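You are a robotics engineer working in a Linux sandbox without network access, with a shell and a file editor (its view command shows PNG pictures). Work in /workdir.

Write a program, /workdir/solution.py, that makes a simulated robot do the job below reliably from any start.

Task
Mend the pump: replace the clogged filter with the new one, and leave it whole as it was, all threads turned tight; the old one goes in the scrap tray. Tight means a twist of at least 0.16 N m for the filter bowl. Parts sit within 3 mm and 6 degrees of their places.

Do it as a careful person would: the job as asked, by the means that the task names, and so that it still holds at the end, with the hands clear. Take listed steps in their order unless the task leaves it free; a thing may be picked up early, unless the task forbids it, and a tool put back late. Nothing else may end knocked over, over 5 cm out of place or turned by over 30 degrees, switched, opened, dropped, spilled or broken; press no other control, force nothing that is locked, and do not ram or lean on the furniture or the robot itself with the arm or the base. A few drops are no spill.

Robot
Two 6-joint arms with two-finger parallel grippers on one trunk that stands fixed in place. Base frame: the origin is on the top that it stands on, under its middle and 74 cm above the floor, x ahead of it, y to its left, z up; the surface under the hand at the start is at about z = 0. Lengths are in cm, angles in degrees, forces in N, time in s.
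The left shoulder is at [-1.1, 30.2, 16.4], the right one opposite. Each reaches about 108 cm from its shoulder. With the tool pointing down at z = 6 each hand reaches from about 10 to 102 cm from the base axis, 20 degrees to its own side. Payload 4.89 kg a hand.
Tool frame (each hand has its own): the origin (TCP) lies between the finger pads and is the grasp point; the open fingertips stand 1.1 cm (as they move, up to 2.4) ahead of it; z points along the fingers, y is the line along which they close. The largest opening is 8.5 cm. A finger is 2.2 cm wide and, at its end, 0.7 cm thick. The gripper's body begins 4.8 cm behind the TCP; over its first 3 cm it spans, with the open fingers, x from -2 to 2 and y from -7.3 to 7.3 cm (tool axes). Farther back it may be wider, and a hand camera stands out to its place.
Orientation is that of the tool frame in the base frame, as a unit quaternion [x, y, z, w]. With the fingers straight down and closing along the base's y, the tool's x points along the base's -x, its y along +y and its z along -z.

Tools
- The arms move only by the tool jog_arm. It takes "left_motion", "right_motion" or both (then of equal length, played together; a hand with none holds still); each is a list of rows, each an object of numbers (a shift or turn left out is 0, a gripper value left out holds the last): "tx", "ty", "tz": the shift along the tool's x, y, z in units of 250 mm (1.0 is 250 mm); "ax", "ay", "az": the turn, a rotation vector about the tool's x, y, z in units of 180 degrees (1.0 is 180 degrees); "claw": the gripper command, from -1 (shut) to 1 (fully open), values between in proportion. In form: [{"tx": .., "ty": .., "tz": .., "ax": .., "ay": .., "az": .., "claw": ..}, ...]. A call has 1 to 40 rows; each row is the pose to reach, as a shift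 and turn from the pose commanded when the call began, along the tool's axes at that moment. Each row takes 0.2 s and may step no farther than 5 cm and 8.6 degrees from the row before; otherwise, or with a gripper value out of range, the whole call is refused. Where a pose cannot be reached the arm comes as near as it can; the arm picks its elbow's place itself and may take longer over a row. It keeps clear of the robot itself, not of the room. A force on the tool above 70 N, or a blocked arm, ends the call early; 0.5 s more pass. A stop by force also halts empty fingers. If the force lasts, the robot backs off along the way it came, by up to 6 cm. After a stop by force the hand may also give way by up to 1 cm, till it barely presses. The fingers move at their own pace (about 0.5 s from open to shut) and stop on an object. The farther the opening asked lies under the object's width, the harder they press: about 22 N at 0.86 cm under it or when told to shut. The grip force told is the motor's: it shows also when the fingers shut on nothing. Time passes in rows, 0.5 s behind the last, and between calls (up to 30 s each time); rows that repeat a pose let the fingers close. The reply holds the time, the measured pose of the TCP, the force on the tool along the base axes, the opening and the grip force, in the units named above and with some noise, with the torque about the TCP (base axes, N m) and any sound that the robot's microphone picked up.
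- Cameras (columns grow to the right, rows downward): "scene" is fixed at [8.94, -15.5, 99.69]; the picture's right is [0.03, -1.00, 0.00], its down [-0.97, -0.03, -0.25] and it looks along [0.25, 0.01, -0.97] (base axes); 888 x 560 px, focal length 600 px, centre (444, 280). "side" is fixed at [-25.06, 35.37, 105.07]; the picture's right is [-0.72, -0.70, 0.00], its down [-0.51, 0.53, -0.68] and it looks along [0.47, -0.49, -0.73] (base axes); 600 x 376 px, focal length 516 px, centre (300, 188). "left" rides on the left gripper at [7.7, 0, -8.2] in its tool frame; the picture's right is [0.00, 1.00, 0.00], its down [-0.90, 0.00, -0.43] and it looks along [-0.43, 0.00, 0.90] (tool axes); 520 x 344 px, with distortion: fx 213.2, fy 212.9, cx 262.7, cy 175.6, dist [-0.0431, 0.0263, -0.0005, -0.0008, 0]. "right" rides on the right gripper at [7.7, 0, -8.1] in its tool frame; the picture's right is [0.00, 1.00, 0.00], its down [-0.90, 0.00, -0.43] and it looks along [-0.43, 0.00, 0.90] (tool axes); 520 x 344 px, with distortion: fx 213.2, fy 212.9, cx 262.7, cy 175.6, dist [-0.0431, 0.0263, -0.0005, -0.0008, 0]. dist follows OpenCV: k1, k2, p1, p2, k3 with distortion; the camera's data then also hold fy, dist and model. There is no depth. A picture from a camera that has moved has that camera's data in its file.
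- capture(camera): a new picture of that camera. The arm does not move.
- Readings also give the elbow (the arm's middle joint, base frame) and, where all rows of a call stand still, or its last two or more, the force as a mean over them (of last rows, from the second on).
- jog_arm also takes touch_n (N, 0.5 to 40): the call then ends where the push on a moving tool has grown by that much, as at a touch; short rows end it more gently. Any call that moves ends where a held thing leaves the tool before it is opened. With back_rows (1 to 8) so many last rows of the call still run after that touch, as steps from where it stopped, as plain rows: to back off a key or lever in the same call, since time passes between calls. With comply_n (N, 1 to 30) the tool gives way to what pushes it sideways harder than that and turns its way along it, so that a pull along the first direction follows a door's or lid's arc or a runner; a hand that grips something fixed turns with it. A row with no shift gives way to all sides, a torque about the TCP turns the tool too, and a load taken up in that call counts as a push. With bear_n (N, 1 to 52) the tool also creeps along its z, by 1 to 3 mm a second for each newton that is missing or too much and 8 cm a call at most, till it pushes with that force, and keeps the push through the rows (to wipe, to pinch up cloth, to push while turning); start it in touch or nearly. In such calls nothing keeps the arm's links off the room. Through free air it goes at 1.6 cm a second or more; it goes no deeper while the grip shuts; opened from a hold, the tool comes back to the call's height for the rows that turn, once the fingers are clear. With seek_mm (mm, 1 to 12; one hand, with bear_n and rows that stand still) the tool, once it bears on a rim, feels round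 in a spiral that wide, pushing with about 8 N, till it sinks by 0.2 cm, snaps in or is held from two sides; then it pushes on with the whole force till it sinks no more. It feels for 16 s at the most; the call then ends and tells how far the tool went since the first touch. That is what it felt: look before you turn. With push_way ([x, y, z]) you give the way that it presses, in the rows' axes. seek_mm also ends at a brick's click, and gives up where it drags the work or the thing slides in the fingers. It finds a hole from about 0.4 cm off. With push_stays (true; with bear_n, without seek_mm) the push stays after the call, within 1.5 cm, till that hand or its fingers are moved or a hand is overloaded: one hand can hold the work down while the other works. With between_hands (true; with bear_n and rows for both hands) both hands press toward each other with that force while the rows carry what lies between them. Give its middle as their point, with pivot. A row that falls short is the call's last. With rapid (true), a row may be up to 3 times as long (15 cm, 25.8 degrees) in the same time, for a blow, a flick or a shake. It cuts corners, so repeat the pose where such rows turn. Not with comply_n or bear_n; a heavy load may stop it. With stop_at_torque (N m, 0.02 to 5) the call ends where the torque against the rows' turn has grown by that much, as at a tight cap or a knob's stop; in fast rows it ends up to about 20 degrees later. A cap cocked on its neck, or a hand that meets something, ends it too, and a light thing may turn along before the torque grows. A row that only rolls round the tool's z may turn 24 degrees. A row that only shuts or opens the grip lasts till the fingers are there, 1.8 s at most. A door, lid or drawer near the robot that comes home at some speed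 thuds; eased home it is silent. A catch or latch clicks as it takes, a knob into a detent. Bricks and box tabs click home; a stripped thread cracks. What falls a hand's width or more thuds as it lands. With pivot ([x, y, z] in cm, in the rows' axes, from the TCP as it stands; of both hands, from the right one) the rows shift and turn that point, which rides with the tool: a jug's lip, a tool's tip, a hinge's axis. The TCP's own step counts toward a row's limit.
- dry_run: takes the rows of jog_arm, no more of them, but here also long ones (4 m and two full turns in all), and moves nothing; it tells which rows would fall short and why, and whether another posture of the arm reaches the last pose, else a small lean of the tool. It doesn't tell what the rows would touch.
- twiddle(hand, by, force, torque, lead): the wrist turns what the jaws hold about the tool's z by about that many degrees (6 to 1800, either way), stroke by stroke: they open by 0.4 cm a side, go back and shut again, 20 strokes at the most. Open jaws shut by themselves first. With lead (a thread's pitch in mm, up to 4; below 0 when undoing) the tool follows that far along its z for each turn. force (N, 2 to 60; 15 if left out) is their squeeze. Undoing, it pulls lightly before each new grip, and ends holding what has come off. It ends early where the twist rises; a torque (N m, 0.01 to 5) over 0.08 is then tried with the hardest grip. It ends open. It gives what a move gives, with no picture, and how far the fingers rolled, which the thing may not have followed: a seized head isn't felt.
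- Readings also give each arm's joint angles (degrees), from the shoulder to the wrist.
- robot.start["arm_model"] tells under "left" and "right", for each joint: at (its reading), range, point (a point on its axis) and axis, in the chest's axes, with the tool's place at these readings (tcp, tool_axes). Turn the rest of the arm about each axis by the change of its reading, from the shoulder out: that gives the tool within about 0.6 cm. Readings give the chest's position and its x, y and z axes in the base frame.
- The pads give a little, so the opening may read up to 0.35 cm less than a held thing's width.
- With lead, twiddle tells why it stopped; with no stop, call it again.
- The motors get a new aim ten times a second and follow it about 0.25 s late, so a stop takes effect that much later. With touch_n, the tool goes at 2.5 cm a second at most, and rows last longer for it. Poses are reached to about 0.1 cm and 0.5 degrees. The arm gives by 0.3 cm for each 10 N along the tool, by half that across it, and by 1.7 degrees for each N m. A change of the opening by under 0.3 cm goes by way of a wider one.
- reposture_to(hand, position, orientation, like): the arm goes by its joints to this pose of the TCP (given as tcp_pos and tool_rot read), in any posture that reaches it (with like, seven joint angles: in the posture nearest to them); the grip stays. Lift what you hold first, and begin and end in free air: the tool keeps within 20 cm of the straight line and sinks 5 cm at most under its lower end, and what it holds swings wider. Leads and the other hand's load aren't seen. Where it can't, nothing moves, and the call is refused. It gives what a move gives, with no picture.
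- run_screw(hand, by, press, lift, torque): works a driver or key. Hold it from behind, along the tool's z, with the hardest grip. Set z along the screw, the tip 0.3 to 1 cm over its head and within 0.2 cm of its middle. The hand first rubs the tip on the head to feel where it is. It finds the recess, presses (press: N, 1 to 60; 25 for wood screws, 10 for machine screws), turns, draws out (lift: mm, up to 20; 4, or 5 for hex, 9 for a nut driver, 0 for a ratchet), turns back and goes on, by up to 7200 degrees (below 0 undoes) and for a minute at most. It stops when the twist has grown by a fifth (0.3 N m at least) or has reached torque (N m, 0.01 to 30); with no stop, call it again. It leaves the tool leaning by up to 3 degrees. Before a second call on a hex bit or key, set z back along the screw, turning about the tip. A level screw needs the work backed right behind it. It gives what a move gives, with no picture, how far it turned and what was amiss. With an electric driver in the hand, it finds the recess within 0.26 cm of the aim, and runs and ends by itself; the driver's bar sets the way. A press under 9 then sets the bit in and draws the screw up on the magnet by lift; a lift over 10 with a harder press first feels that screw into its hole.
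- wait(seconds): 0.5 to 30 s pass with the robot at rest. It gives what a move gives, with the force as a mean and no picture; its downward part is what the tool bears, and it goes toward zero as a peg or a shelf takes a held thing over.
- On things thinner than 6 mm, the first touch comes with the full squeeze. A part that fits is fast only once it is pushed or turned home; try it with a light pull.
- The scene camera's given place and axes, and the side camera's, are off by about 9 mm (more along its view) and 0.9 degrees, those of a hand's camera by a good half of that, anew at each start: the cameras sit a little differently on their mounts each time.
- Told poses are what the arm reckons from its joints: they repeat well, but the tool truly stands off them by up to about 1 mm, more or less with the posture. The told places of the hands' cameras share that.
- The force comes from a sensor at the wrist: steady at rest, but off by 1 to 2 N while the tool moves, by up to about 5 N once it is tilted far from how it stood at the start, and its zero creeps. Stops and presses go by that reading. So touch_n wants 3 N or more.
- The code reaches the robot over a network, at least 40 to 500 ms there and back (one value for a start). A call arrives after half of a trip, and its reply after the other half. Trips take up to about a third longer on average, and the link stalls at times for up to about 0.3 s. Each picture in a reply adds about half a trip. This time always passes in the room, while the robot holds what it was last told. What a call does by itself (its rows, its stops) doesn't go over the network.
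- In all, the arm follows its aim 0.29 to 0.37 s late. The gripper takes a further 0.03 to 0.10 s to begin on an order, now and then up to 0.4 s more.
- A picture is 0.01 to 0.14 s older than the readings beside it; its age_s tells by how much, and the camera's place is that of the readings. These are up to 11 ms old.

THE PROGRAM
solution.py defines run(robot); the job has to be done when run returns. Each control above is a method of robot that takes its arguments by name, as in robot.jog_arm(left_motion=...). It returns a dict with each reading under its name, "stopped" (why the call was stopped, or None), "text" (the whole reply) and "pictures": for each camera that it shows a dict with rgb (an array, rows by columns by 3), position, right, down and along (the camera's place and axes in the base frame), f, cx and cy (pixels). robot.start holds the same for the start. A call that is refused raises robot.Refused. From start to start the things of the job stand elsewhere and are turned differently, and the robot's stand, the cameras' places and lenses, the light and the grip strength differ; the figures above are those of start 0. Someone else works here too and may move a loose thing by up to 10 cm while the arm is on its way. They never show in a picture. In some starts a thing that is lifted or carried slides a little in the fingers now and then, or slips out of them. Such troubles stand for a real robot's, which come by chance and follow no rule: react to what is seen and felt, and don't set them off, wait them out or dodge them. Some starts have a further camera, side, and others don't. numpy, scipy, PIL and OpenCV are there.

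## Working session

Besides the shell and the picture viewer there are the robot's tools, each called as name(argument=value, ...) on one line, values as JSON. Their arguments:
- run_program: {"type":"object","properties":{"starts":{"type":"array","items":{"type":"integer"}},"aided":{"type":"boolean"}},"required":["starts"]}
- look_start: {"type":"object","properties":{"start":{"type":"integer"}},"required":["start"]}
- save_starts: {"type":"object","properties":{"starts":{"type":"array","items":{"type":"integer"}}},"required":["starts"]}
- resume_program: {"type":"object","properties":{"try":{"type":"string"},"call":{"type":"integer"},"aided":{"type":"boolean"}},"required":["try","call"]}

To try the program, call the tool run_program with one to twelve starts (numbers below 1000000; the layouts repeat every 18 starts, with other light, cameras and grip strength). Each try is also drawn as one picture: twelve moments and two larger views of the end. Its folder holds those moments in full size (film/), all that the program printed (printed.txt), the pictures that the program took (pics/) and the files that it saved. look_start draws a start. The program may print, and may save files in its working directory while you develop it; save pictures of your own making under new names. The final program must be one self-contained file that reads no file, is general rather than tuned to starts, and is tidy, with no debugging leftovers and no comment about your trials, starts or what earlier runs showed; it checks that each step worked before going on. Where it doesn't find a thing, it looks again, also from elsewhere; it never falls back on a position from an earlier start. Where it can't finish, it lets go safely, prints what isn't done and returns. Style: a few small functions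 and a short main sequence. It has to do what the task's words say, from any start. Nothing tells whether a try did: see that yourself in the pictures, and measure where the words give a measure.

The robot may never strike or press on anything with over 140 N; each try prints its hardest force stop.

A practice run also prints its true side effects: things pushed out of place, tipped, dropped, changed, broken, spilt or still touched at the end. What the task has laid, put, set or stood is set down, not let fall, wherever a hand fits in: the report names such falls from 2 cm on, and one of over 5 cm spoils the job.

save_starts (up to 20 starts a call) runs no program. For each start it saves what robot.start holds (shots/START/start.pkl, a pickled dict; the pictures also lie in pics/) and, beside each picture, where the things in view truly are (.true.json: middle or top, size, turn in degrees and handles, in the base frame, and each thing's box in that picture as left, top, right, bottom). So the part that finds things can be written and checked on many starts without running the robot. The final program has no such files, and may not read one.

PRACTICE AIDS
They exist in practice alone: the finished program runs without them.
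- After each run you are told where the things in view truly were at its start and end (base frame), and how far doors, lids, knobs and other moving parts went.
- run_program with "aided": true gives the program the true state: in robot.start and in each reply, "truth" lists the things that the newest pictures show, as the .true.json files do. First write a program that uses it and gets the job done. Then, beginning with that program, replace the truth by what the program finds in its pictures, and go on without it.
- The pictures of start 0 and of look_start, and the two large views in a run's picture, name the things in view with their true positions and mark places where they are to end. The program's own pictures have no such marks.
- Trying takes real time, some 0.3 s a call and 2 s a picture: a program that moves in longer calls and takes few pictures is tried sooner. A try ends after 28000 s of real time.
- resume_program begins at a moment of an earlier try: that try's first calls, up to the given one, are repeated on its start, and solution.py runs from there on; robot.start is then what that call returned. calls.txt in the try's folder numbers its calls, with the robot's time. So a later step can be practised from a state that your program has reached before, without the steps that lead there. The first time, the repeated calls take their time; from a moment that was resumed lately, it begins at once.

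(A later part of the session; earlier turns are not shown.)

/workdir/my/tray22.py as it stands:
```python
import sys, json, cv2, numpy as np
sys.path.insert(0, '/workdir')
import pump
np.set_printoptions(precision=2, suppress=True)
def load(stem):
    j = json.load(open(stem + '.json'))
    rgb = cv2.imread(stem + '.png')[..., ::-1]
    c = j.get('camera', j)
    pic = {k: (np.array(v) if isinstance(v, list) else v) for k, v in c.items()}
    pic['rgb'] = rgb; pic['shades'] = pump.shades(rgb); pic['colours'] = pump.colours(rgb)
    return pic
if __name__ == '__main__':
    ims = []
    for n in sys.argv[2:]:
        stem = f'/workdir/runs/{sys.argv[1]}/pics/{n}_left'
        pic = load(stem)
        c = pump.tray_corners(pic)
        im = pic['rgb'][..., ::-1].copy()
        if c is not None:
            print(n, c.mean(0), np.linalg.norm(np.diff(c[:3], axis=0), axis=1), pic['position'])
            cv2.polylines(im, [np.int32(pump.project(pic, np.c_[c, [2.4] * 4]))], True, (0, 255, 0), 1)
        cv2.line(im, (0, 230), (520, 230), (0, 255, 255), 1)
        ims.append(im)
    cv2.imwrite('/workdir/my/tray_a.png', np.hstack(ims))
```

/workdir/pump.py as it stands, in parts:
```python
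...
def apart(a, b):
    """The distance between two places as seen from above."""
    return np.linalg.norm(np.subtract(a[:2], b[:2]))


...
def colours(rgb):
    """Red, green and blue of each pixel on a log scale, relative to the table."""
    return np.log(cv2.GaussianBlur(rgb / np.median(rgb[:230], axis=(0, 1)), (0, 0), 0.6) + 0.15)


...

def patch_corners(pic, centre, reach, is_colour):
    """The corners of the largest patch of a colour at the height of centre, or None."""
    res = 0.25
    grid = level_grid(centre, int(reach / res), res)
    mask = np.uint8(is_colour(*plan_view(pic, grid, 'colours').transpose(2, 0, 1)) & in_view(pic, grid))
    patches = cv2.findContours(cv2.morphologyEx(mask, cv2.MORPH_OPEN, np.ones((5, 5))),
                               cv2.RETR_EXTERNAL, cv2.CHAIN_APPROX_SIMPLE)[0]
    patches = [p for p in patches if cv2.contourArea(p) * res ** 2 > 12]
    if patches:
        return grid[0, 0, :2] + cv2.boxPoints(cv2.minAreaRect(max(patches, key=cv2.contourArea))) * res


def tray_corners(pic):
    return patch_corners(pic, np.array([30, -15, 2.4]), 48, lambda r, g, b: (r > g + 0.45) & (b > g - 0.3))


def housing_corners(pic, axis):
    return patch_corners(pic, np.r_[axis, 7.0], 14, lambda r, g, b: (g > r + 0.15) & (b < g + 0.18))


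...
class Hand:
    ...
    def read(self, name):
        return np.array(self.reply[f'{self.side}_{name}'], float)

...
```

run_program(starts=[22,76,94,112,130,148,114,115,116,117], aided=false)

```text
start 22: the program ran to its end; ended at 314 s after 152 calls; force stops 0; side effects: none; picture: runs/029_start22/film.png
truly, at the start (base frame, cm): new filter middle [24.8, 1.3, 2.2], turned -135.0 degrees; filter bowl middle [27.5, -16.0, 6.2], turned -90.0 degrees; clogged filter middle [27.5, -16.0, 6.1], turned -90.0 degrees; pump scrap top [19.9, -37.1, 0.4], turned -98.0 degrees; leaflet middle [63.2, -7.4, 13.3], turned -94.0 degrees; safety goggles middle [64.5, -66.0, 3.7], turned -100.0 degrees
truly, at the end (base frame, cm): new filter middle [27.5, -16.0, 6.1], turned -157.0 degrees; filter bowl middle [27.5, -16.0, 6.2], turned 24.0 degrees; clogged filter middle [20.3, -34.8, 2.6], turned 165.0 degrees; pump scrap top [19.9, -37.1, 0.4], turned -98.0 degrees; bolt middle [10.5, 4.0, 0.9], turned -98.0 degrees; scrap tray middle [19.9, -37.1, 1.6], turned -98.0 degrees; leaflet middle [63.2, -7.4, 13.3], turned -94.0 degrees
The pump is mended.

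start 76: the simulator could not run this start; take another

start 94: the program ran to its end; ended at 413 s after 179 calls; force stops 0; side effects: none; picture: runs/029_start94/film.png
truly, at the start (base frame, cm): new filter middle [24.8, 1.3, 2.2], turned -135.0 degrees; filter bowl middle [27.5, -16.0, 6.2], turned -90.0 degrees; clogged filter middle [27.5, -16.0, 6.1], turned -90.0 degrees; pump scrap top [19.9, -37.1, 0.4], turned -98.0 degrees; leaflet middle [63.3, -7.4, 13.3], turned -93.0 degrees; safety goggles middle [64.5, -66.0, 3.7], turned -100.0 degrees
truly, at the end (base frame, cm): new filter middle [27.5, -16.1, 6.1], turned -39.0 degrees; filter bowl middle [27.5, -16.0, 6.2], turned -39.0 degrees; clogged filter middle [16.9, -40.0, 2.6], turned 33.0 degrees; pump scrap top [19.9, -37.1, 0.4], turned -98.0 degrees; bolt middle [10.5, 4.0, 0.9], turned -98.0 degrees; scrap tray middle [19.9, -37.1, 1.6], turned -98.0 degrees; leaflet middle [63.3, -7.4, 13.3], turned -93.0 degrees
The pump is mended.

start 112: the program ran to its end; ended at 332 s after 138 calls; force stops 0; side effects: none; picture: runs/029_start112/film.png
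truly, at the start (base frame, cm): new filter middle [24.8, 1.3, 2.2], turned -135.0 degrees; filter bowl middle [27.5, -16.0, 6.2], turned -90.0 degrees; clogged filter middle [27.5, -16.0, 6.1], turned -90.0 degrees; pump scrap top [19.9, -37.1, 0.4], turned -98.0 degrees; leaflet middle [63.0, -8.3, 13.3], turned -94.0 degrees; safety goggles middle [64.5, -66.0, 3.7], turned -100.0 degrees
truly, at the end (base frame, cm): new filter middle [27.6, -16.0, 6.1], turned -156.0 degrees; filter bowl middle [27.5, -16.0, 6.2], turned 11.0 degrees; clogged filter middle [20.4, -35.2, 2.6], turned 161.0 degrees; pump scrap top [19.9, -37.1, 0.4], turned -98.0 degrees; bolt middle [10.5, 4.0, 0.9], turned -98.0 degrees; scrap tray middle [19.9, -37.1, 1.6], turned -98.0 degrees; leaflet middle [63.0, -8.3, 13.3], turned -94.0 degrees
The pump is mended.

start 130: the program ran to its end; ended at 315 s after 143 calls; force stops 0; side effects: none; picture: runs/029_start130/film.png
truly, at the start (base frame, cm): new filter middle [24.8, 1.3, 2.2], turned -135.0 degrees; filter bowl middle [27.5, -16.0, 6.2], turned -90.0 degrees; clogged filter middle [27.5, -16.0, 6.1], turned -90.0 degrees; pump scrap top [19.9, -37.1, 0.4], turned -98.0 degrees; leaflet middle [63.3, -7.4, 13.3], turned -93.0 degrees; safety goggles middle [64.5, -66.0, 3.7], turned -100.0 degrees
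truly, at the end (base frame, cm): new filter middle [27.5, -15.9, 6.1], turned -163.0 degrees; filter bowl middle [27.5, -16.0, 6.2], turned 34.0 degrees; clogged filter middle [20.5, -35.7, 2.6], turned 151.0 degrees; pump scrap top [19.9, -37.1, 0.4], turned -98.0 degrees; scrap tray middle [19.9, -37.1, 1.6], turned -98.0 degrees; leaflet middle [63.3, -7.4, 13.3], turned -93.0 degrees
The pump is mended.

start 148: the simulator could not run this start; take another

start 114: the program ran to its end; ended at 327 s after 141 calls; force stops 0; side effects: none; picture: runs/029_start114/film.png
truly, at the start (base frame, cm): new filter middle [18.5, -10.6, 2.2], turned -126.0 degrees; filter bowl middle [27.5, -16.0, 6.2], turned -90.0 degrees; clogged filter middle [27.5, -16.0, 6.1], turned -90.0 degrees; pump scrap top [36.4, -38.9, 0.4], turned -97.0 degrees; safety goggles middle [64.5, -66.0, 3.7], turned -100.0 degrees; leaflet middle [61.5, -24.7, 13.3], turned -92.0 degrees; scrap tray middle [36.4, -38.9, 1.6], turned -97.0 degrees
truly, at the end (base frame, cm): new filter middle [27.4, -16.0, 6.1], turned 155.0 degrees; filter bowl middle [27.5, -16.0, 6.2], turned 30.0 degrees; clogged filter middle [35.5, -37.9, 2.6], turned -144.0 degrees; pump scrap top [36.4, -38.9, 0.4], turned -97.0 degrees; bolt middle [10.5, 4.0, 0.9], turned -98.0 degrees; scrap tray middle [36.4, -38.9, 1.6], turned -97.0 degrees; leaflet middle [61.5, -24.7, 13.3], turned -92.0 degrees
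The pump is mended.

start 115: the program ran to its end; ended at 322 s after 139 calls; force stops 0; side effects: none; picture: runs/029_start115/film.png
truly, at the start (base frame, cm): new filter middle [25.3, 3.4, 2.2], turned 49.0 degrees; filter bowl middle [27.5, -16.0, 6.2], turned -90.0 degrees; clogged filter middle [27.5, -16.0, 6.1], turned -90.0 degrees; pump scrap top [38.8, -35.2, 0.4], turned -78.0 degrees; scrap tray middle [38.8, -35.2, 1.6], turned -78.0 degrees; leaflet middle [63.4, -16.3, 13.3], turned -88.0 degrees; safety goggles middle [64.5, -66.0, 3.7], turned -100.0 degrees
truly, at the end (base frame, cm): new filter middle [27.5, -16.0, 6.1], turned -43.0 degrees; filter bowl middle [27.5, -16.0, 6.2], turned 35.0 degrees; clogged filter middle [37.5, -34.2, 2.6], turned -134.0 degrees; pump scrap top [38.8, -35.2, 0.4], turned -78.0 degrees; bolt middle [10.5, 4.0, 0.9], turned -98.0 degrees; scrap tray middle [38.8, -35.2, 1.6], turned -78.0 degrees; leaflet middle [63.4, -16.3, 13.3], turned -88.0 degrees
The pump is mended.

start 116: the program ran to its end; ended at 296 s after 141 calls; force stops 0; side effects: none; picture: runs/029_start116/film.png
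truly, at the start (base frame, cm): new filter middle [19.6, -5.0, 2.2], turned 159.0 degrees; filter bowl middle [27.5, -16.0, 6.2], turned -90.0 degrees; clogged filter middle [27.5, -16.0, 6.1], turned -90.0 degrees; pump scrap top [29.9, -37.7, 0.4], turned -75.0 degrees; leaflet middle [61.4, -15.1, 13.3], turned -95.0 degrees; safety goggles middle [64.5, -66.0, 3.7], turned -100.0 degrees; scrap tray middle [29.9, -37.7, 1.6], turned -75.0 degrees
truly, at the end (base frame, cm): new filter middle [27.5, -15.9, 6.1], turned 48.0 degrees; filter bowl middle [27.5, -16.0, 6.2], turned 27.0 degrees; clogged filter middle [29.1, -35.4, 2.6], turned -106.0 degrees; pump scrap top [29.9, -37.7, 0.4], turned -75.0 degrees; bolt middle [10.5, 4.0, 0.9], turned -98.0 degrees; scrap tray middle [29.9, -37.7, 1.6], turned -75.0 degrees; leaflet middle [61.4, -15.1, 13.3], turned -95.0 degrees
The pump is mended.

start 117: the program ran to its end; ended at 320 s after 140 calls; force stops 0; side effects: none; picture: runs/029_start117/film.png
truly, at the start (base frame, cm): new filter middle [19.6, 7.9, 2.2], turned 121.0 degrees; filter bowl middle [27.5, -16.0, 6.2], turned -90.0 degrees; clogged filter middle [27.5, -16.0, 6.1], turned -90.0 degrees; pump scrap top [31.3, -36.5, 0.4], turned -124.0 degrees; leaflet middle [65.1, -11.8, 13.3], turned -91.0 degrees; safety goggles middle [64.5, -66.0, 3.7], turned -100.0 degrees; scrap tray middle [31.3, -36.5, 1.6], turned -124.0 degrees
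truly, at the end (base frame, cm): new filter middle [27.5, -16.1, 6.1], turned 72.0 degrees; filter bowl middle [27.5, -16.0, 6.2], turned 21.0 degrees; clogged filter middle [30.8, -34.7, 2.6], turned -166.0 degrees; pump scrap top [31.3, -36.5, 0.4], turned -124.0 degrees; bolt middle [10.5, 4.0, 0.9], turned -98.0 degrees; scrap tray middle [31.3, -36.5, 1.6], turned -124.0 degrees; leaflet middle [65.1, -11.8, 13.3], turned -91.0 degrees
The pump is mended.
```

View /workdir/runs/029_start94/film.png

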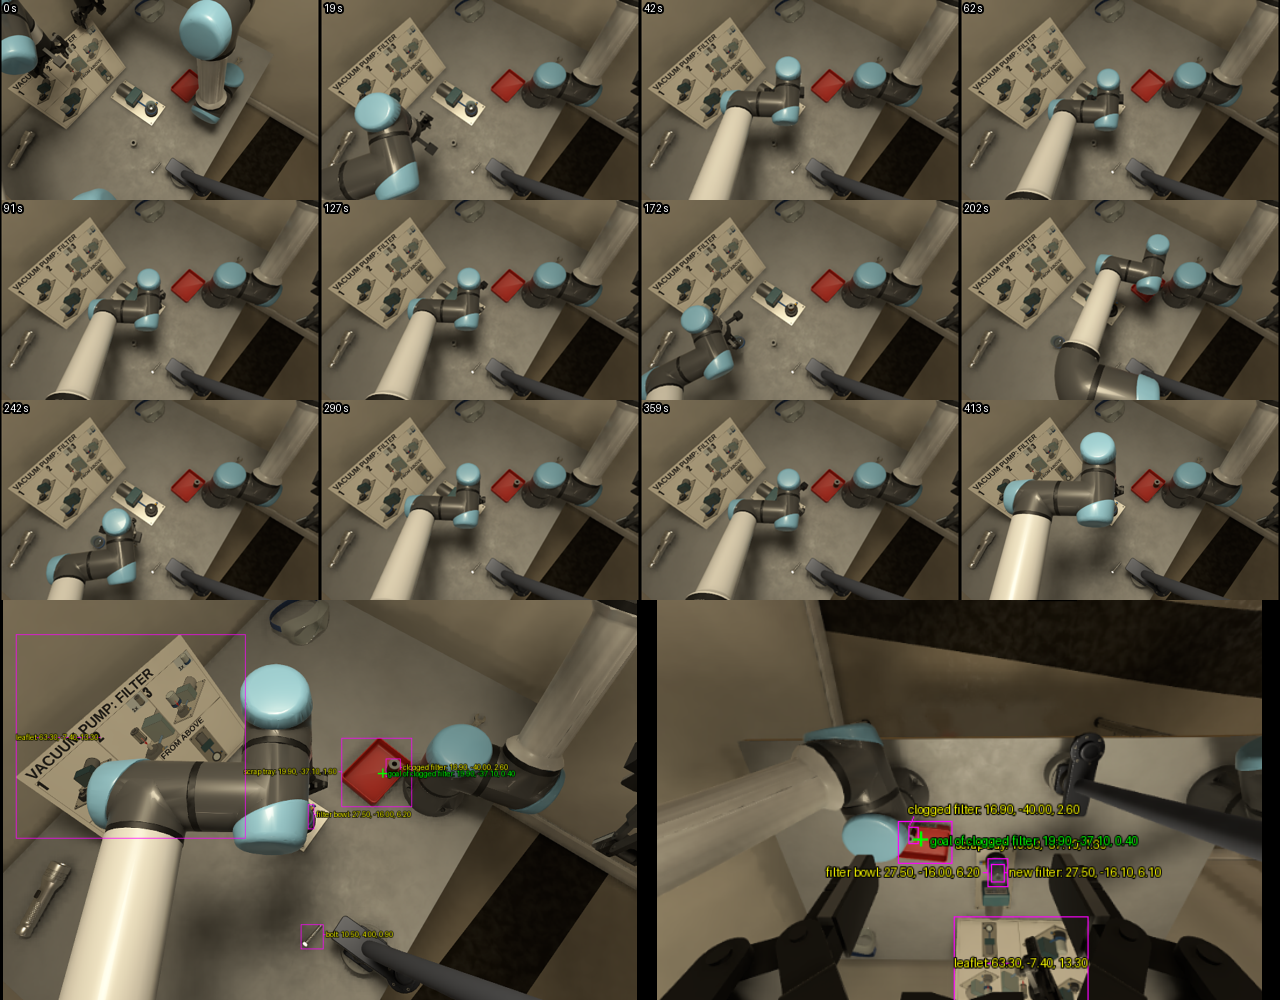

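```bash
cd /workdir; ls runs/029_start94/pics | grep png | tr '\n' ' '; echo; awk '{ if ($4!=p) {printf "\n%s:%s:%s", $1,$2,$4; n=0} else n++; if(n>0) printf "."; p=$4}' runs/029_start94/calls.txt | tr '\n' ' ' | cut -c1-2500; python3 - <<'E'
import json,glob
for f in sorted(glob.glob('/workdir/runs/029_start94/pics/*_left.json')):
    j=json.load(open(f)); print(f[-13:-10], j['position'], j['along'])
E
```

```text
000_left.png 000_right.png 000_scene.png 000_side.png 013_left.png 014_left.png 019_left.png 022_left.png 032_left.png 037_left.png 083_left.png 088_left.png 100_left.png 131_left.png 137_left.png 138_left.png 143_left.png 146_left.png 150_left.png 171_left.png 176_left.png 
 1:1.5:jog_arm...... 8:19.1:dry_run 9:21.9:jog_arm 10:22.3:capture. 12:27.7:jog_arm. 14:30.6:capture 15:37.0:jog_arm 16:37.6:capture 17:40.3:jog_arm.... 22:50.5:dry_run 23:52.0:jog_arm 24:52.4:capture 25:54.4:jog_arm.. 28:58.5:capture 29:62.1:jog_arm....................... 53:157.8:dry_run 54:159.5:jog_arm...... 61:174.0:dry_run 62:177.3:jog_arm 63:177.8:capture 64:179.7:jog_arm.. 67:185.2:capture 68:188.7:jog_arm.. 71:193.4:dry_run.. 74:196.1:jog_arm.. 77:202.7:capture 78:203.5:dry_run......................... 104:217.5:jog_arm.. 107:224.4:capture 108:226.2:jog_arm... 112:234.6:capture. 114:237.3:jog_arm 115:237.8:dry_run 116:241.8:jog_arm 117:242.3:capture 118:243.3:dry_run 119:244.7:jog_arm 120:245.2:capture 121:247.1:jog_arm.. 124:252.6:capture 125:256.4:jog_arm............. 139:294.2:dry_run 140:297.4:jog_arm. 142:299.6:capture 143:302.1:jog_arm.. 146:306.1:capture 147:310.9:jog_arm................................
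000 [48.25, -2.32, 42.94] [0.4295, -0.0002, -0.903]
013 [18.19, -11.91, 38.18] [0.4291, -0.0003, -0.9033]
014 [18.19, -11.9, 38.18] [0.4292, -0.0002, -0.9033]
019 [21.12, -19.89, 21.6] [0.3602, 0.2339, -0.9031]
022 [33.98, -11.42, 21.49] [-0.3628, -0.2378, -0.901]
032 [33.69, -11.54, 21.55] [-0.3638, -0.237, -0.9008]
037 [33.62, -11.63, 19.79] [-0.3636, -0.237, -0.9009]
083 [26.44, -23.43, 25.48] [0.0486, 0.4284, -0.9023]
088 [26.37, -23.49, 20.19] [0.0487, 0.4284, -0.9022]
100 [14.06, -29.84, 18.29] [0.3389, -0.2574, -0.9049]
131 [26.29, -36.07, 16.41] [-0.5635, -0.2381, -0.7911]
137 [26.27, -36.11, 20.59] [-0.5578, -0.2338, -0.7964]
138 [26.27, -36.11, 20.59] [-0.5578, -0.2339, -0.7964]
143 [31.89, 4.7, 21.59] [-0.3972, -0.1643, -0.9029]
146 [31.49, 4.38, 21.59] [-0.3973, -0.1641, -0.9028]
150 [31.54, 4.34, 16.25] [-0.3975, -0.1681, -0.9021]
171 [33.98, 16.52, 18.54] [0.2336, -0.3574, -0.9043]
176 [33.87, 16.46, 16.84] [0.2339, -0.3573, -0.9042]
```

```bash
cd /workdir && python3 my/tray22.py 029_start94 014 100 131 138 && python3 - <<'E'
import cv2, numpy as np
im=cv2.imread('/workdir/my/tray_a.png'); w=im.shape[1]//2
cv2.imwrite('/workdir/my/tray_b.png', np.vstack([im[:,:w],im[:,w:]]))
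E
```

```text
014 [ 19.72 -36.  ] [11.22 14.8 ] [ 18.19 -11.9   38.18]
100 [ 21.25 -32.12] [7.5  4.75] [ 14.06 -29.84  18.29]
131 [ 19.08 -37.38] [11.97 16.19] [ 26.29 -36.07  16.41]
138 [ 19.06 -37.35] [11.95 15.95] [ 26.27 -36.11  20.59]
```

View /workdir/my/tray_b.png

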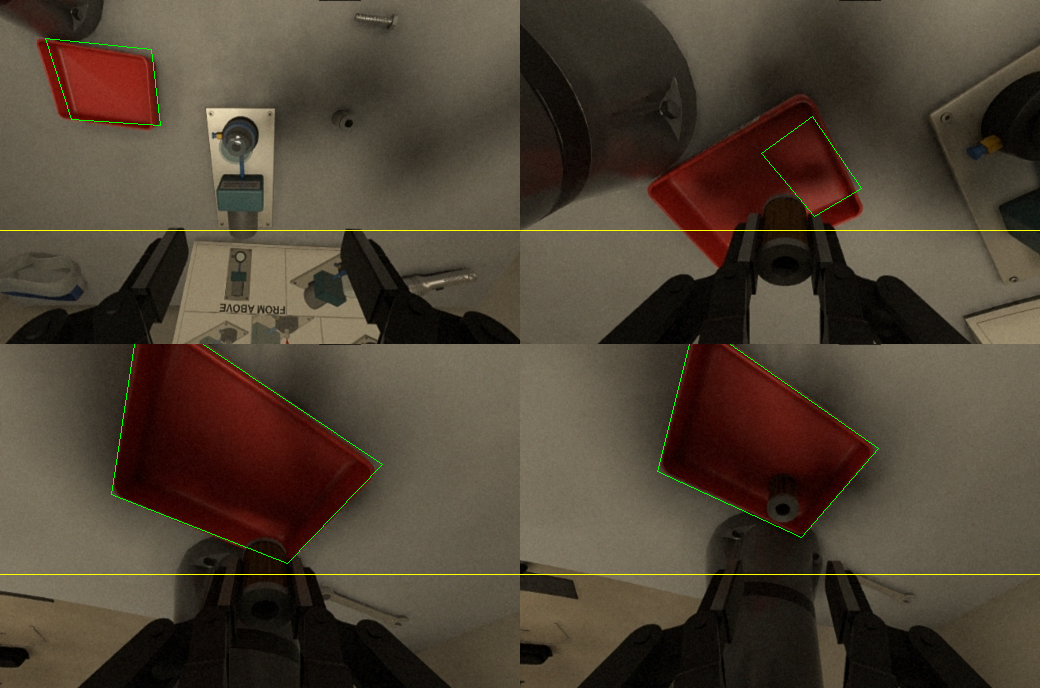

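```bash
cd /workdir && cat > my/tray_px.py <<'E'
import sys, glob, pickle, cv2, numpy as np
sys.path.insert(0, '/workdir'); sys.path.insert(0, '/workdir/my')
import pump
from tray22 import load
np.set_printoptions(precision=2, suppress=True, linewidth=200)
pic = load('/workdir/runs/029_start94/pics/100_left')
c = pic['colours']; print('median', np.median(pic['rgb'][:230], axis=(0, 1)))
for x, y in ((180, 190), (220, 170), (250, 150), (300, 180), (270, 120), (200, 220)):
    r, g, b = c[y-2:y+3, x-2:x+3].mean((0, 1)); print((x, y), pic['rgb'][y, x], f'r-g {r-g:.2f} b-g {b-g:.2f}')
# all unaided pictures + older ones: tray floor colour against the clogged filter's and other things'
E
python3 my/tray_px.py
```

```text
median [58. 46. 37.]
(180, 190) [75 20 15] r-g 0.87 b-g -0.10
(220, 170) [51 10  4] r-g 1.04 b-g -0.29
(250, 150) [61 15 10] r-g 1.03 b-g -0.29
(300, 180) [67 24 15] r-g 0.72 b-g -0.15
(270, 120) [47  8  3] r-g 1.06 b-g -0.32
(200, 220) [98 28 18] r-g 0.90 b-g -0.11
```

```bash
cd /workdir && cat > my/tray_ev2.py <<'E'
import sys, glob, pickle, cv2, numpy as np
sys.path.insert(0, '/workdir'); sys.path.insert(0, '/workdir/my')
import pump
from tray22 import load
np.set_printoptions(precision=2, suppress=True, linewidth=200)
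TR = {0:(29.5,-40.7),1:(35.6,-37.5),2:(15.7,-25.7),3:(29.2,-36),4:(19.9,-37.1),5:(26.6,-36.8),6:(36.4,-38.9),7:(38.9,-35.2),8:(29.9,-37.7),9:(31.3,-36.5),10:(35.2,-37.3),11:(41.6,-35),12:(33,-37),13:(39.4,-43.1),14:(31.1,-38.5),15:(37.2,-40.9),16:(28.1,-35.9),17:(24.9,-36.6)}
S = []
for f in sorted(glob.glob('/workdir/runs/01[4-9]*/looks.pkl') + glob.glob('/workdir/runs/02*/looks.pkl')):
    for s in pickle.load(open(f, 'rb')):
        if s['tag'] == 'find_tray':
            t = s['truth'].get('pump scrap')
            if t: S.append((f.split('/')[3] + f":{s['n']}", dict(s['pic']), np.array((t.get('top') or t['centre'])[:2])))
for d in sorted(glob.glob('/workdir/runs/02[689]_*')):
    t = np.array(TR[int(d.split('start')[1]) % 18])
    for f in sorted(glob.glob(d + '/pics/*_left.json'))[1:]:
        pic = load(f[:-5]); p = pic['position']
        if pump.apart(p, t) < 11 and p[2] < 26 or abs(p[2] - 38.1) < 0.5 and pump.apart(p, (18.2, -12)) < 1:
            S.append((d.split('/')[3] + ':' + f[-13:-10], pic, t))
for _, pic, _ in S: pic['colours'] = pump.colours(pic['rgb'])
print(len(S))
tests = {'now': lambda r, g, b: (r > g + 0.45) & (b > g - 0.3), 'red only': lambda r, g, b: r > g + 0.45,
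         'hue2': lambda r, g, b: (r > g + 0.45) & (r - g > 2 * (g - b)), 'hue1.5': lambda r, g, b: (r > g + 0.45) & (r - g > 1.5 * (g - b)), 'red .55': lambda r, g, b: r > g + 0.55}
for name, test in tests.items():
    rows = []
    for run, pic, t in S:
        c = pump.patch_corners(pic, np.array([30, -15, 2.4]), 48, test)
        rows.append((9, 0, 0) if c is None else (np.linalg.norm(c.mean(0) - t), *sorted(np.linalg.norm(np.diff(c[:3], axis=0), axis=1))))
    R = np.array(rows)
    print(name, 'err', np.percentile(R[:, 0], [50, 90, 99, 100]), 'short', np.percentile(R[:, 1], [0, 1, 5, 95, 100]), 'long', np.percentile(R[:, 2], [0, 1, 5, 95, 100]), [(S[i][0], R[i].round(1).tolist()) for i in np.argsort(-R[:, 0])[:3]])
E
python3 my/tray_ev2.py
```

```text
258
now err [0.43 0.99 2.63 5.15] short [ 4.75  9.71 10.75 12.65 13.87] long [ 7.5  11.79 14.52 16.76 17.36] [('029_start94:100', [5.2, 4.8, 7.5]), ('028_start110:018', [3.3, 6.2, 9.5]), ('028_start110:078', [3.0, 9.0, 12.0])]
red only err [0.39 0.96 1.92 3.32] short [ 6.25 10.39 10.78 12.65 13.87] long [ 9.5  13.35 14.55 16.77 17.36] [('028_start110:018', [3.3, 6.2, 9.5]), ('028_start110:078', [3.0, 9.0, 12.0]), ('028_start110:073', [2.4, 10.2, 11.5])]
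hue2 err [0.39 0.96 1.92 3.32] short [ 6.25 10.39 10.78 12.65 13.87] long [ 9.5  13.35 14.55 16.77 17.36] [('028_start110:018', [3.3, 6.2, 9.5]), ('028_start110:078', [3.0, 9.0, 12.0]), ('028_start110:073', [2.4, 10.2, 11.5])]
hue1.5 err [0.39 0.96 1.92 3.32] short [ 6.25 10.39 10.78 12.65 13.87] long [ 9.5  13.35 14.55 16.77 17.36] [('028_start110:018', [3.3, 6.2, 9.5]), ('028_start110:078', [3.0, 9.0, 12.0]), ('028_start110:073', [2.4, 10.2, 11.5])]
red .55 err [0.4  0.98 1.91 3.32] short [ 6.25  9.71 10.67 12.5  13.66] long [ 9.5  13.2  14.5  16.7  17.27] [('028_start110:018', [3.3, 6.2, 9.5]), ('028_start110:078', [3.0, 9.0, 11.8]), ('028_start110:073', [2.4, 10.2, 11.5])]
```

```bash
cd /workdir && cp pump.py my/pump_v5.py && python3 - <<'E'
s=open('pump.py').read()
def rep(a,b):
    global s
    assert s.count(a)==1,(a,s.count(a))
    s=s.replace(a,b)
rep("def patch_corners(pic, centre, reach, is_colour):","def patch_corners(pic, centre, reach, least_area, is_colour):")
rep("* res ** 2 > 12]","* res ** 2 > least_area]")
rep("48, lambda r, g, b: (r > g + 0.45) & (b > g - 0.3))","48, 80, lambda r, g, b: r > g + 0.45)")
rep("7.0], 14, lambda","7.0], 14, 12, lambda")
open('pump.py','w').write(s)
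E
sed -i 's/^tests = .*/tests = {"new": None,/; /^         .hue2/c\}' my/tray_ev2.py && sed -i 's/c = pump.patch_corners(.*/c = pump.tray_corners(pic)/' my/tray_ev2.py && cat >> my/tray_ev2.py <<'E'
print([S[i][0] for i in np.flatnonzero(R[:, 0] == 9)])
H = []
for run, pic, t in S:
    if abs(pic['position'][2] - 38.1) < 0.6 and pump.apart(pic['position'], (18.2, -12)) < 1.5:
        c = pump.housing_corners(pic, (27.5, -16)); H.append([*c.mean(0), *sorted(np.linalg.norm(np.diff(c[:3], axis=0), axis=1))])
print(len(H), np.percentile(H, [0, 5, 50, 95, 100], axis=0))
E
python3 my/tray_ev2.py; awk 'length>120' pump.py
```

```text
258
new err [0.39 0.96 1.92 9.  ] short [ 0.   10.39 10.78 12.65 13.87] long [ 0.   13.35 14.55 16.77 17.36] [('028_start110:018', [9.0, 0.0, 0.0]), ('028_start110:078', [3.0, 9.0, 12.0]), ('028_start110:073', [2.4, 10.2, 11.5])]
['028_start110:018']
97 [[ 36.5  -16.75   3.75   7.  ]
 [ 36.75 -16.5    4.     7.  ]
 [ 37.25 -15.88   4.25   7.5 ]
 [ 37.88 -15.25   4.5    7.75]
 [ 37.88 -15.25   4.5    7.75]]
```

```bash
cd /workdir && cp pump.py solution.py
```

```text
(no output)
```

run_program(starts=[118,119,120,122,123,124,125,126,127,128,129,166], aided=false)

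```text
start 118: the program ran to its end; ended at 331 s after 138 calls; force stops 0; side effects: none; picture: runs/030_start118/film.png
truly, at the start (base frame, cm): new filter middle [14.4, -14.1, 2.2], turned -171.0 degrees; filter bowl middle [27.5, -16.0, 6.2], turned -90.0 degrees; clogged filter middle [27.5, -16.0, 6.1], turned -90.0 degrees; pump scrap top [35.2, -37.3, 0.4], turned -126.0 degrees; leaflet middle [60.8, -12.7, 13.3], turned -92.0 degrees; scrap tray middle [35.2, -37.3, 1.6], turned -126.0 degrees; safety goggles middle [64.5, -66.0, 3.7], turned -100.0 degrees; torch middle [64.5, 32.0, 2.2], turned -76.0 degrees
truly, at the end (base frame, cm): new filter middle [27.5, -16.0, 6.1], turned 138.0 degrees; filter bowl middle [27.5, -16.0, 6.2], turned 22.0 degrees; clogged filter middle [34.6, -36.8, 2.6], turned -166.0 degrees; pump scrap top [35.2, -37.3, 0.4], turned -126.0 degrees; bolt middle [10.5, 4.0, 0.9], turned -98.0 degrees; scrap tray middle [35.2, -37.3, 1.6], turned -126.0 degrees; leaflet middle [60.8, -12.7, 13.3], turned -92.0 degrees
The pump is mended.

start 119: the program ran to its end; ended at 344 s after 146 calls; force stops 0; side effects: none; picture: runs/030_start119/film.png
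truly, at the start (base frame, cm): new filter middle [21.2, -1.8, 2.2], turned -47.0 degrees; filter bowl middle [27.5, -16.0, 6.2], turned -90.0 degrees; clogged filter middle [27.5, -16.0, 6.1], turned -90.0 degrees; pump scrap top [41.6, -35.0, 0.4], turned -83.0 degrees; safety goggles middle [64.5, -66.0, 3.7], turned -100.0 degrees; leaflet middle [61.7, -2.3, 13.3], turned -92.0 degrees; scrap tray middle [41.6, -35.0, 1.6], turned -83.0 degrees; bolt middle [10.5, 4.0, 0.9], turned -98.0 degrees
truly, at the end (base frame, cm): new filter middle [27.6, -16.0, 6.1], turned -141.0 degrees; filter bowl middle [27.5, -16.0, 6.2], turned 29.0 degrees; clogged filter middle [40.2, -33.2, 2.6], turned -121.0 degrees; pump scrap top [41.6, -35.0, 0.4], turned -83.0 degrees; bolt middle [10.5, 4.0, 0.9], turned -98.0 degrees; scrap tray middle [41.6, -35.0, 1.6], turned -83.0 degrees; leaflet middle [61.7, -2.3, 13.3], turned -92.0 degrees
The pump is mended.

start 120: the program ran to its end; ended at 326 s after 156 calls; force stops 0; side effects: none; picture: runs/030_start120/film.png
truly, at the start (base frame, cm): new filter middle [27.9, 0.6, 2.2], turned 101.0 degrees; filter bowl middle [27.5, -16.0, 6.2], turned -90.0 degrees; clogged filter middle [27.5, -16.0, 6.1], turned -90.0 degrees; pump scrap top [33.1, -37.0, 0.4], turned -80.0 degrees; leaflet middle [60.3, -24.2, 13.3], turned -98.0 degrees; safety goggles middle [64.5, -66.0, 3.7], turned -100.0 degrees; scrap tray middle [33.1, -37.0, 1.6], turned -80.0 degrees; bolt middle [10.5, 4.0, 0.9], turned -98.0 degrees
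truly, at the end (base frame, cm): new filter middle [27.6, -16.0, 6.1], turned 95.0 degrees; filter bowl middle [27.5, -16.0, 6.2], turned 36.0 degrees; clogged filter middle [33.7, -35.9, 2.6], turned -135.0 degrees; pump scrap top [33.1, -37.0, 0.4], turned -80.0 degrees; bolt middle [10.5, 4.0, 0.9], turned -98.0 degrees; scrap tray middle [33.1, -37.0, 1.6], turned -80.0 degrees; leaflet middle [60.3, -24.2, 13.3], turned -98.0 degrees
fit new filter: stopped in row 8 (left hand): the held thing left the tool; the commanded pose is now the measured one
The pump is mended.

start 122: the program ran to its end; ended at 321 s after 137 calls; force stops 0; side effects: none; picture: runs/030_start122/film.png
truly, at the start (base frame, cm): new filter middle [31.0, -1.9, 2.2], turned -6.0 degrees; filter bowl middle [27.5, -16.0, 6.2], turned -90.0 degrees; clogged filter middle [27.5, -16.0, 6.1], turned -90.0 degrees; pump scrap top [31.1, -38.5, 0.4], turned -73.0 degrees; scrap tray middle [31.1, -38.5, 1.6], turned -73.0 degrees; leaflet middle [60.6, -24.1, 13.3], turned -105.0 degrees; safety goggles middle [64.5, -66.0, 3.7], turned -100.0 degrees
truly, at the end (base frame, cm): new filter middle [27.6, -16.0, 6.1], turned -114.0 degrees; filter bowl middle [27.5, -16.0, 6.2], turned 25.0 degrees; clogged filter middle [30.5, -37.5, 2.6], turned -106.0 degrees; pump scrap top [31.1, -38.5, 0.4], turned -73.0 degrees; bolt middle [10.5, 4.0, 0.9], turned -98.0 degrees; scrap tray middle [31.1, -38.5, 1.6], turned -73.0 degrees; leaflet middle [60.6, -24.1, 13.3], turned -105.0 degrees
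The pump is mended.

start 123: the program ran to its end; ended at 299 s after 139 calls; force stops 0; side effects: none; picture: runs/030_start123/film.png
truly, at the start (base frame, cm): new filter middle [23.1, -0.6, 2.2], turned 157.0 degrees; filter bowl middle [27.5, -16.0, 6.2], turned -90.0 degrees; clogged filter middle [27.5, -16.0, 6.1], turned -90.0 degrees; pump scrap top [37.2, -40.9, 0.4], turned -91.0 degrees; safety goggles middle [64.5, -66.0, 3.7], turned -100.0 degrees; leaflet middle [60.4, -27.1, 13.3], turned -87.0 degrees; scrap tray middle [37.2, -40.9, 1.6], turned -91.0 degrees; torch middle [64.5, 32.0, 2.2], turned -76.0 degrees
truly, at the end (base frame, cm): new filter middle [27.5, -16.1, 6.1], turned 61.0 degrees; filter bowl middle [27.5, -16.0, 6.2], turned 38.0 degrees; clogged filter middle [36.3, -39.2, 2.6], turned -128.0 degrees; pump scrap top [37.2, -40.9, 0.4], turned -91.0 degrees; bolt middle [10.5, 4.0, 0.9], turned -98.0 degrees; scrap tray middle [37.2, -40.9, 1.6], turned -91.0 degrees; leaflet middle [60.4, -27.1, 13.3], turned -87.0 degrees
The pump is mended.

start 124: the program ran to its end; ended at 353 s after 147 calls; force stops 0; side effects: none; picture: runs/030_start124/film.png
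truly, at the start (base frame, cm): new filter middle [15.4, 5.8, 2.2], turned 12.0 degrees; filter bowl middle [27.5, -16.0, 6.2], turned -90.0 degrees; clogged filter middle [27.5, -16.0, 6.1], turned -90.0 degrees; pump scrap top [28.1, -35.9, 0.4], turned -59.0 degrees; safety goggles middle [64.5, -66.0, 3.7], turned -100.0 degrees; leaflet middle [61.2, -3.6, 13.3], turned -94.0 degrees; scrap tray middle [28.1, -35.9, 1.6], turned -59.0 degrees
truly, at the end (base frame, cm): new filter middle [27.4, -16.0, 6.1], turned -100.0 degrees; filter bowl middle [27.5, -16.0, 6.2], turned 35.0 degrees; clogged filter middle [27.9, -35.1, 2.6], turned -120.0 degrees; pump scrap top [28.1, -35.9, 0.4], turned -59.0 degrees; bolt middle [10.5, 4.0, 0.9], turned -98.0 degrees; scrap tray middle [28.1, -35.9, 1.6], turned -59.0 degrees; leaflet middle [61.2, -3.6, 13.3], turned -94.0 degrees
The pump is mended.

start 125: the program ran to its end; ended at 322 s after 141 calls; force stops 0; side effects: none; picture: runs/030_start125/film.png
truly, at the start (base frame, cm): new filter middle [43.3, -28.5, 2.2], turned -154.0 degrees; filter bowl middle [27.5, -16.0, 6.2], turned -90.0 degrees; clogged filter middle [27.5, -16.0, 6.1], turned -90.0 degrees; pump scrap top [24.9, -36.6, 0.4], turned -91.0 degrees; leaflet middle [61.4, -9.6, 13.3], turned -96.0 degrees; scrap tray middle [24.9, -36.6, 1.6], turned -91.0 degrees; safety goggles middle [64.5, -66.0, 3.7], turned -100.0 degrees; spanner middle [6.5, -60.0, 0.4], turned -99.0 degrees
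truly, at the end (base frame, cm): new filter middle [27.5, -15.9, 6.1], turned 107.0 degrees; filter bowl middle [27.5, -16.0, 6.2], turned 40.0 degrees; clogged filter middle [25.5, -34.8, 2.6], turned -134.0 degrees; pump scrap top [24.9, -36.6, 0.4], turned -91.0 degrees; bolt middle [10.5, 4.0, 0.9], turned -98.0 degrees; scrap tray middle [24.9, -36.6, 1.6], turned -91.0 degrees; leaflet middle [61.4, -9.6, 13.3], turned -96.0 degrees
The pump is mended.

start 126: the program ran to its end; ended at 311 s after 142 calls; force stops 0; side effects: none; picture: runs/030_start126/film.png
truly, at the start (base frame, cm): new filter middle [27.6, -3.3, 2.2], turned -149.0 degrees; filter bowl middle [27.5, -16.0, 6.2], turned -90.0 degrees; clogged filter middle [27.5, -16.0, 6.1], turned -90.0 degrees; pump scrap top [29.5, -40.7, 0.4], turned -69.0 degrees; leaflet middle [63.1, -14.3, 13.3], turned -94.0 degrees; scrap tray middle [29.5, -40.7, 1.6], turned -69.0 degrees; safety goggles middle [64.5, -66.0, 3.7], turned -100.0 degrees
truly, at the end (base frame, cm): new filter middle [27.4, -16.0, 6.1], turned 101.0 degrees; filter bowl middle [27.5, -16.0, 6.2], turned 26.0 degrees; clogged filter middle [29.1, -39.6, 2.6], turned -105.0 degrees; pump scrap top [29.5, -40.7, 0.4], turned -69.0 degrees; bolt middle [10.5, 4.0, 0.9], turned -98.0 degrees; scrap tray middle [29.5, -40.7, 1.6], turned -69.0 degrees; leaflet middle [63.1, -14.3, 13.3], turned -94.0 degrees
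The pump is mended.

start 127: the program ran to its end; ended at 296 s after 139 calls; force stops 0; side effects: none; picture: runs/030_start127/film.png
truly, at the start (base frame, cm): new filter middle [30.4, -24.3, 2.2], turned -99.0 degrees; filter bowl middle [27.5, -16.0, 6.2], turned -90.0 degrees; clogged filter middle [27.5, -16.0, 6.1], turned -90.0 degrees; pump scrap top [35.6, -37.5, 0.4], turned -108.0 degrees; safety goggles middle [64.5, -66.0, 3.7], turned -100.0 degrees; leaflet middle [62.7, -12.2, 13.3], turned -90.0 degrees; scrap tray middle [35.6, -37.5, 1.6], turned -108.0 degrees
truly, at the end (base frame, cm): new filter middle [27.5, -16.0, 6.1], turned -74.0 degrees; filter bowl middle [27.5, -16.0, 6.2], turned 25.0 degrees; clogged filter middle [34.2, -36.0, 2.6], turned -150.0 degrees; pump scrap top [35.6, -37.5, 0.4], turned -108.0 degrees; bolt middle [10.5, 4.0, 0.9], turned -98.0 degrees; scrap tray middle [35.6, -37.5, 1.6], turned -108.0 degrees; leaflet middle [62.7, -12.2, 13.3], turned -90.0 degrees
The pump is mended.

start 128: the program ran to its end; ended at 306 s after 137 calls; force stops 0; side effects: none; picture: runs/030_start128/film.png
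truly, at the start (base frame, cm): new filter middle [24.7, 5.3, 2.2], turned 20.0 degrees; filter bowl middle [27.5, -16.0, 6.2], turned -90.0 degrees; clogged filter middle [27.5, -16.0, 6.1], turned -90.0 degrees; pump scrap top [15.7, -25.7, 0.4], turned -90.0 degrees; leaflet middle [62.5, -23.5, 13.3], turned -91.0 degrees; safety goggles middle [64.5, -66.0, 3.7], turned -100.0 degrees; bolt middle [10.5, 4.0, 0.9], turned -98.0 degrees
truly, at the end (base frame, cm): new filter middle [27.4, -16.0, 6.1], turned -61.0 degrees; filter bowl middle [27.5, -16.0, 6.2], turned 37.0 degrees; clogged filter middle [16.8, -24.9, 2.6], turned -150.0 degrees; pump scrap top [15.7, -25.7, 0.4], turned -90.0 degrees; scrap tray middle [15.7, -25.7, 1.6], turned -90.0 degrees; bolt middle [10.5, 4.0, 0.9], turned -98.0 degrees; leaflet middle [62.5, -23.5, 13.3], turned -91.0 degrees
The pump is mended.

start 129: the program ran to its end; ended at 353 s after 149 calls; force stops 0; side effects: none; picture: runs/030_start129/film.png
truly, at the start (base frame, cm): new filter middle [19.2, -23.0, 2.2], turned -71.0 degrees; filter bowl middle [27.5, -16.0, 6.2], turned -90.0 degrees; clogged filter middle [27.5, -16.0, 6.1], turned -90.0 degrees; pump scrap top [29.2, -36.0, 0.4], turned -77.0 degrees; safety goggles middle [64.5, -66.0, 3.7], turned -100.0 degrees; leaflet middle [64.9, -8.7, 13.3], turned -93.0 degrees; bolt middle [10.5, 4.0, 0.9], turned -98.0 degrees
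truly, at the end (base frame, cm): new filter middle [27.4, -16.0, 6.1], turned 176.0 degrees; filter bowl middle [27.5, -16.0, 6.2], turned 67.0 degrees; clogged filter middle [28.8, -34.8, 2.6], turned -106.0 degrees; pump scrap top [29.2, -36.0, 0.4], turned -77.0 degrees; bolt middle [10.5, 4.0, 0.9], turned -98.0 degrees; scrap tray middle [29.2, -36.0, 1.6], turned -77.0 degrees; leaflet middle [64.9, -8.7, 13.3], turned -93.0 degrees
The pump is mended.

start 166: the program ran to its end; ended at 326 s after 159 calls; force stops 0; side effects: none; picture: runs/030_start166/film.png
truly, at the start (base frame, cm): new filter middle [24.8, 1.3, 2.2], turned -135.0 degrees; filter bowl middle [27.5, -16.0, 6.2], turned -90.0 degrees; clogged filter middle [27.5, -16.0, 6.1], turned -90.0 degrees; pump scrap top [19.9, -37.1, 0.4], turned -98.0 degrees; leaflet middle [63.4, -7.7, 13.3], turned -93.0 degrees; safety goggles middle [64.5, -66.0, 3.7], turned -100.0 degrees
truly, at the end (base frame, cm): new filter middle [27.5, -16.0, 6.1], turned -126.0 degrees; filter bowl middle [27.5, -16.0, 6.2], turned 34.0 degrees; clogged filter middle [20.7, -35.0, 1.8], turned -135.0 degrees; pump scrap top [19.9, -37.1, 0.4], turned -98.0 degrees; bolt middle [10.5, 4.0, 0.9], turned -98.0 degrees; scrap tray middle [19.9, -37.1, 1.6], turned -98.0 degrees; leaflet middle [63.4, -7.7, 13.3], turned -93.0 degrees
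scrap old filter: stopped in row 12 (left hand): the held thing left the tool; the commanded pose is now the measured one
The pump is mended.
```

```bash
cd /workdir; for r in 166 120; do echo "== $r"; awk '{ if ($4!=p) {printf "\n%s:%s:%s", $1,$2,substr($4,1,3); n=0} else n++; if(n>0) printf "."; p=$4}' runs/030_start$r/calls.txt | tr '\n' ' ' | cut -c250-1100; echo; done; python3 - <<'E'
import json,glob,cv2,numpy as np
ims=[]
for r,lo,hi in ((166,85,150),(120,100,150)):
    k=0
    for f in sorted(glob.glob(f'/workdir/runs/030_start{r}/pics/*_left.json')):
        n=int(f[-13:-10])
        if lo<=n<=hi:
            j=json.load(open(f)); print(r,n,j['position'],j['along'])
            if k<6:
                im=cv2.resize(cv2.imread(f[:-4]+'png'),(390,258)); cv2.putText(im,f'{r}:{n}',(4,16),0,0.5,(0,255,255),1); ims.append(im); k+=1
    ims+= [np.zeros((258,390,3),np.uint8)]*(6-k)
cv2.imwrite('/workdir/my/slips_a.png',np.vstack([np.hstack(ims[i:i+3]) for i in range(0,12,3)]))
E
```

```text
== 166
dry 56:128.7:jog 57:128.8:cap 58:130.2:jog.. 61:134.5:cap 62:137.7:jog.. 65:141.4:dry. 67:142.7:jog... 71:148.3:dry 72:149.4:jog 73:149.5:cap 74:149.9:dry 75:153.0:jog. 77:154.4:cap 78:155.9:jog.. 81:159.1:cap 82:162.5:jog.. 85:166.2:dry 86:167.9:jog.. 89:171.1:cap 90:172.3:jog... 94:179.1:cap. 96:180.7:jog 97:180.8:dry 98:184.3:jog 99:184.3:cap 100:185.8:jog.. 103:190.1:cap 104:193.4:jog............. 118:221.1:dry 119:224.0:jog. 121:225.4:cap 122:227.5:jog.. 125:230.3:cap 126:234.3:jog.................................

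== 120
dry 56:131.4:jog 57:131.5:cap 58:132.9:jog.. 61:137.3:cap 62:140.7:jog.. 65:144.2:dry 66:145.5:jog.. 69:149.4:cap 70:150.9:jog... 74:158.1:cap. 76:160.1:jog 77:160.2:dry 78:163.7:jog 79:163.8:cap 80:164.3:dry 81:165.6:jog 82:165.7:cap 83:167.2:jog.. 86:171.8:cap 87:175.2:jog...... 94:185.4:dry 95:187.7:jog 96:187.8:cap 97:188.3:dry 98:189.9:jog 99:190.0:cap 100:191.5:jog.. 103:196.0:cap 104:199.4:jog............ 117:224.1:dry 118:227.2:jog. 120:228.7:cap 121:231.0:jog.. 124:234.0:cap 125:238.3:jog...............................

166 91 [15.3, -28.81, 21.55] [0.428, 0.0422, -0.9027]
166 96 [23.14, -19.49, 18.53] [0.1095, -0.4182, -0.9017]
166 100 [23.34, -19.26, 15.52] [0.1092, -0.4178, -0.902]
166 109 [15.13, -29.5, 17.38] [0.3065, -0.3066, -0.9012]
166 115 [15.08, -29.43, 22.34] [0.3046, -0.3027, -0.9031]
166 116 [15.08, -29.43, 22.33] [0.3046, -0.3026, -0.9031]
166 121 [19.24, 6.58, 21.63] [0.3045, -0.3029, -0.9031]
166 125 [18.94, 6.97, 16.36] [0.305, -0.3031, -0.9029]
166 146 [32.05, 18.52, 18.52] [0.2387, -0.3572, -0.903]
120 102 [21.86, -4.33, 21.49] [0.3404, 0.2638, -0.9025]
120 107 [21.92, -4.28, 16.37] [0.3401, 0.2644, -0.9024]
120 119 [22.89, -1.25, 21.58] [0.2774, -0.3252, -0.9041]
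120 122 [23.7, 4.97, 21.52] [0.2727, -0.3316, -0.9031]
120 126 [23.77, 4.97, 16.35] [0.2809, -0.3302, -0.9011]
120 146 [30.4, 22.25, 18.56] [0.239, -0.3543, -0.9041]
120 150 [30.39, 22.22, 16.8] [0.2344, -0.3606, -0.9028]
```

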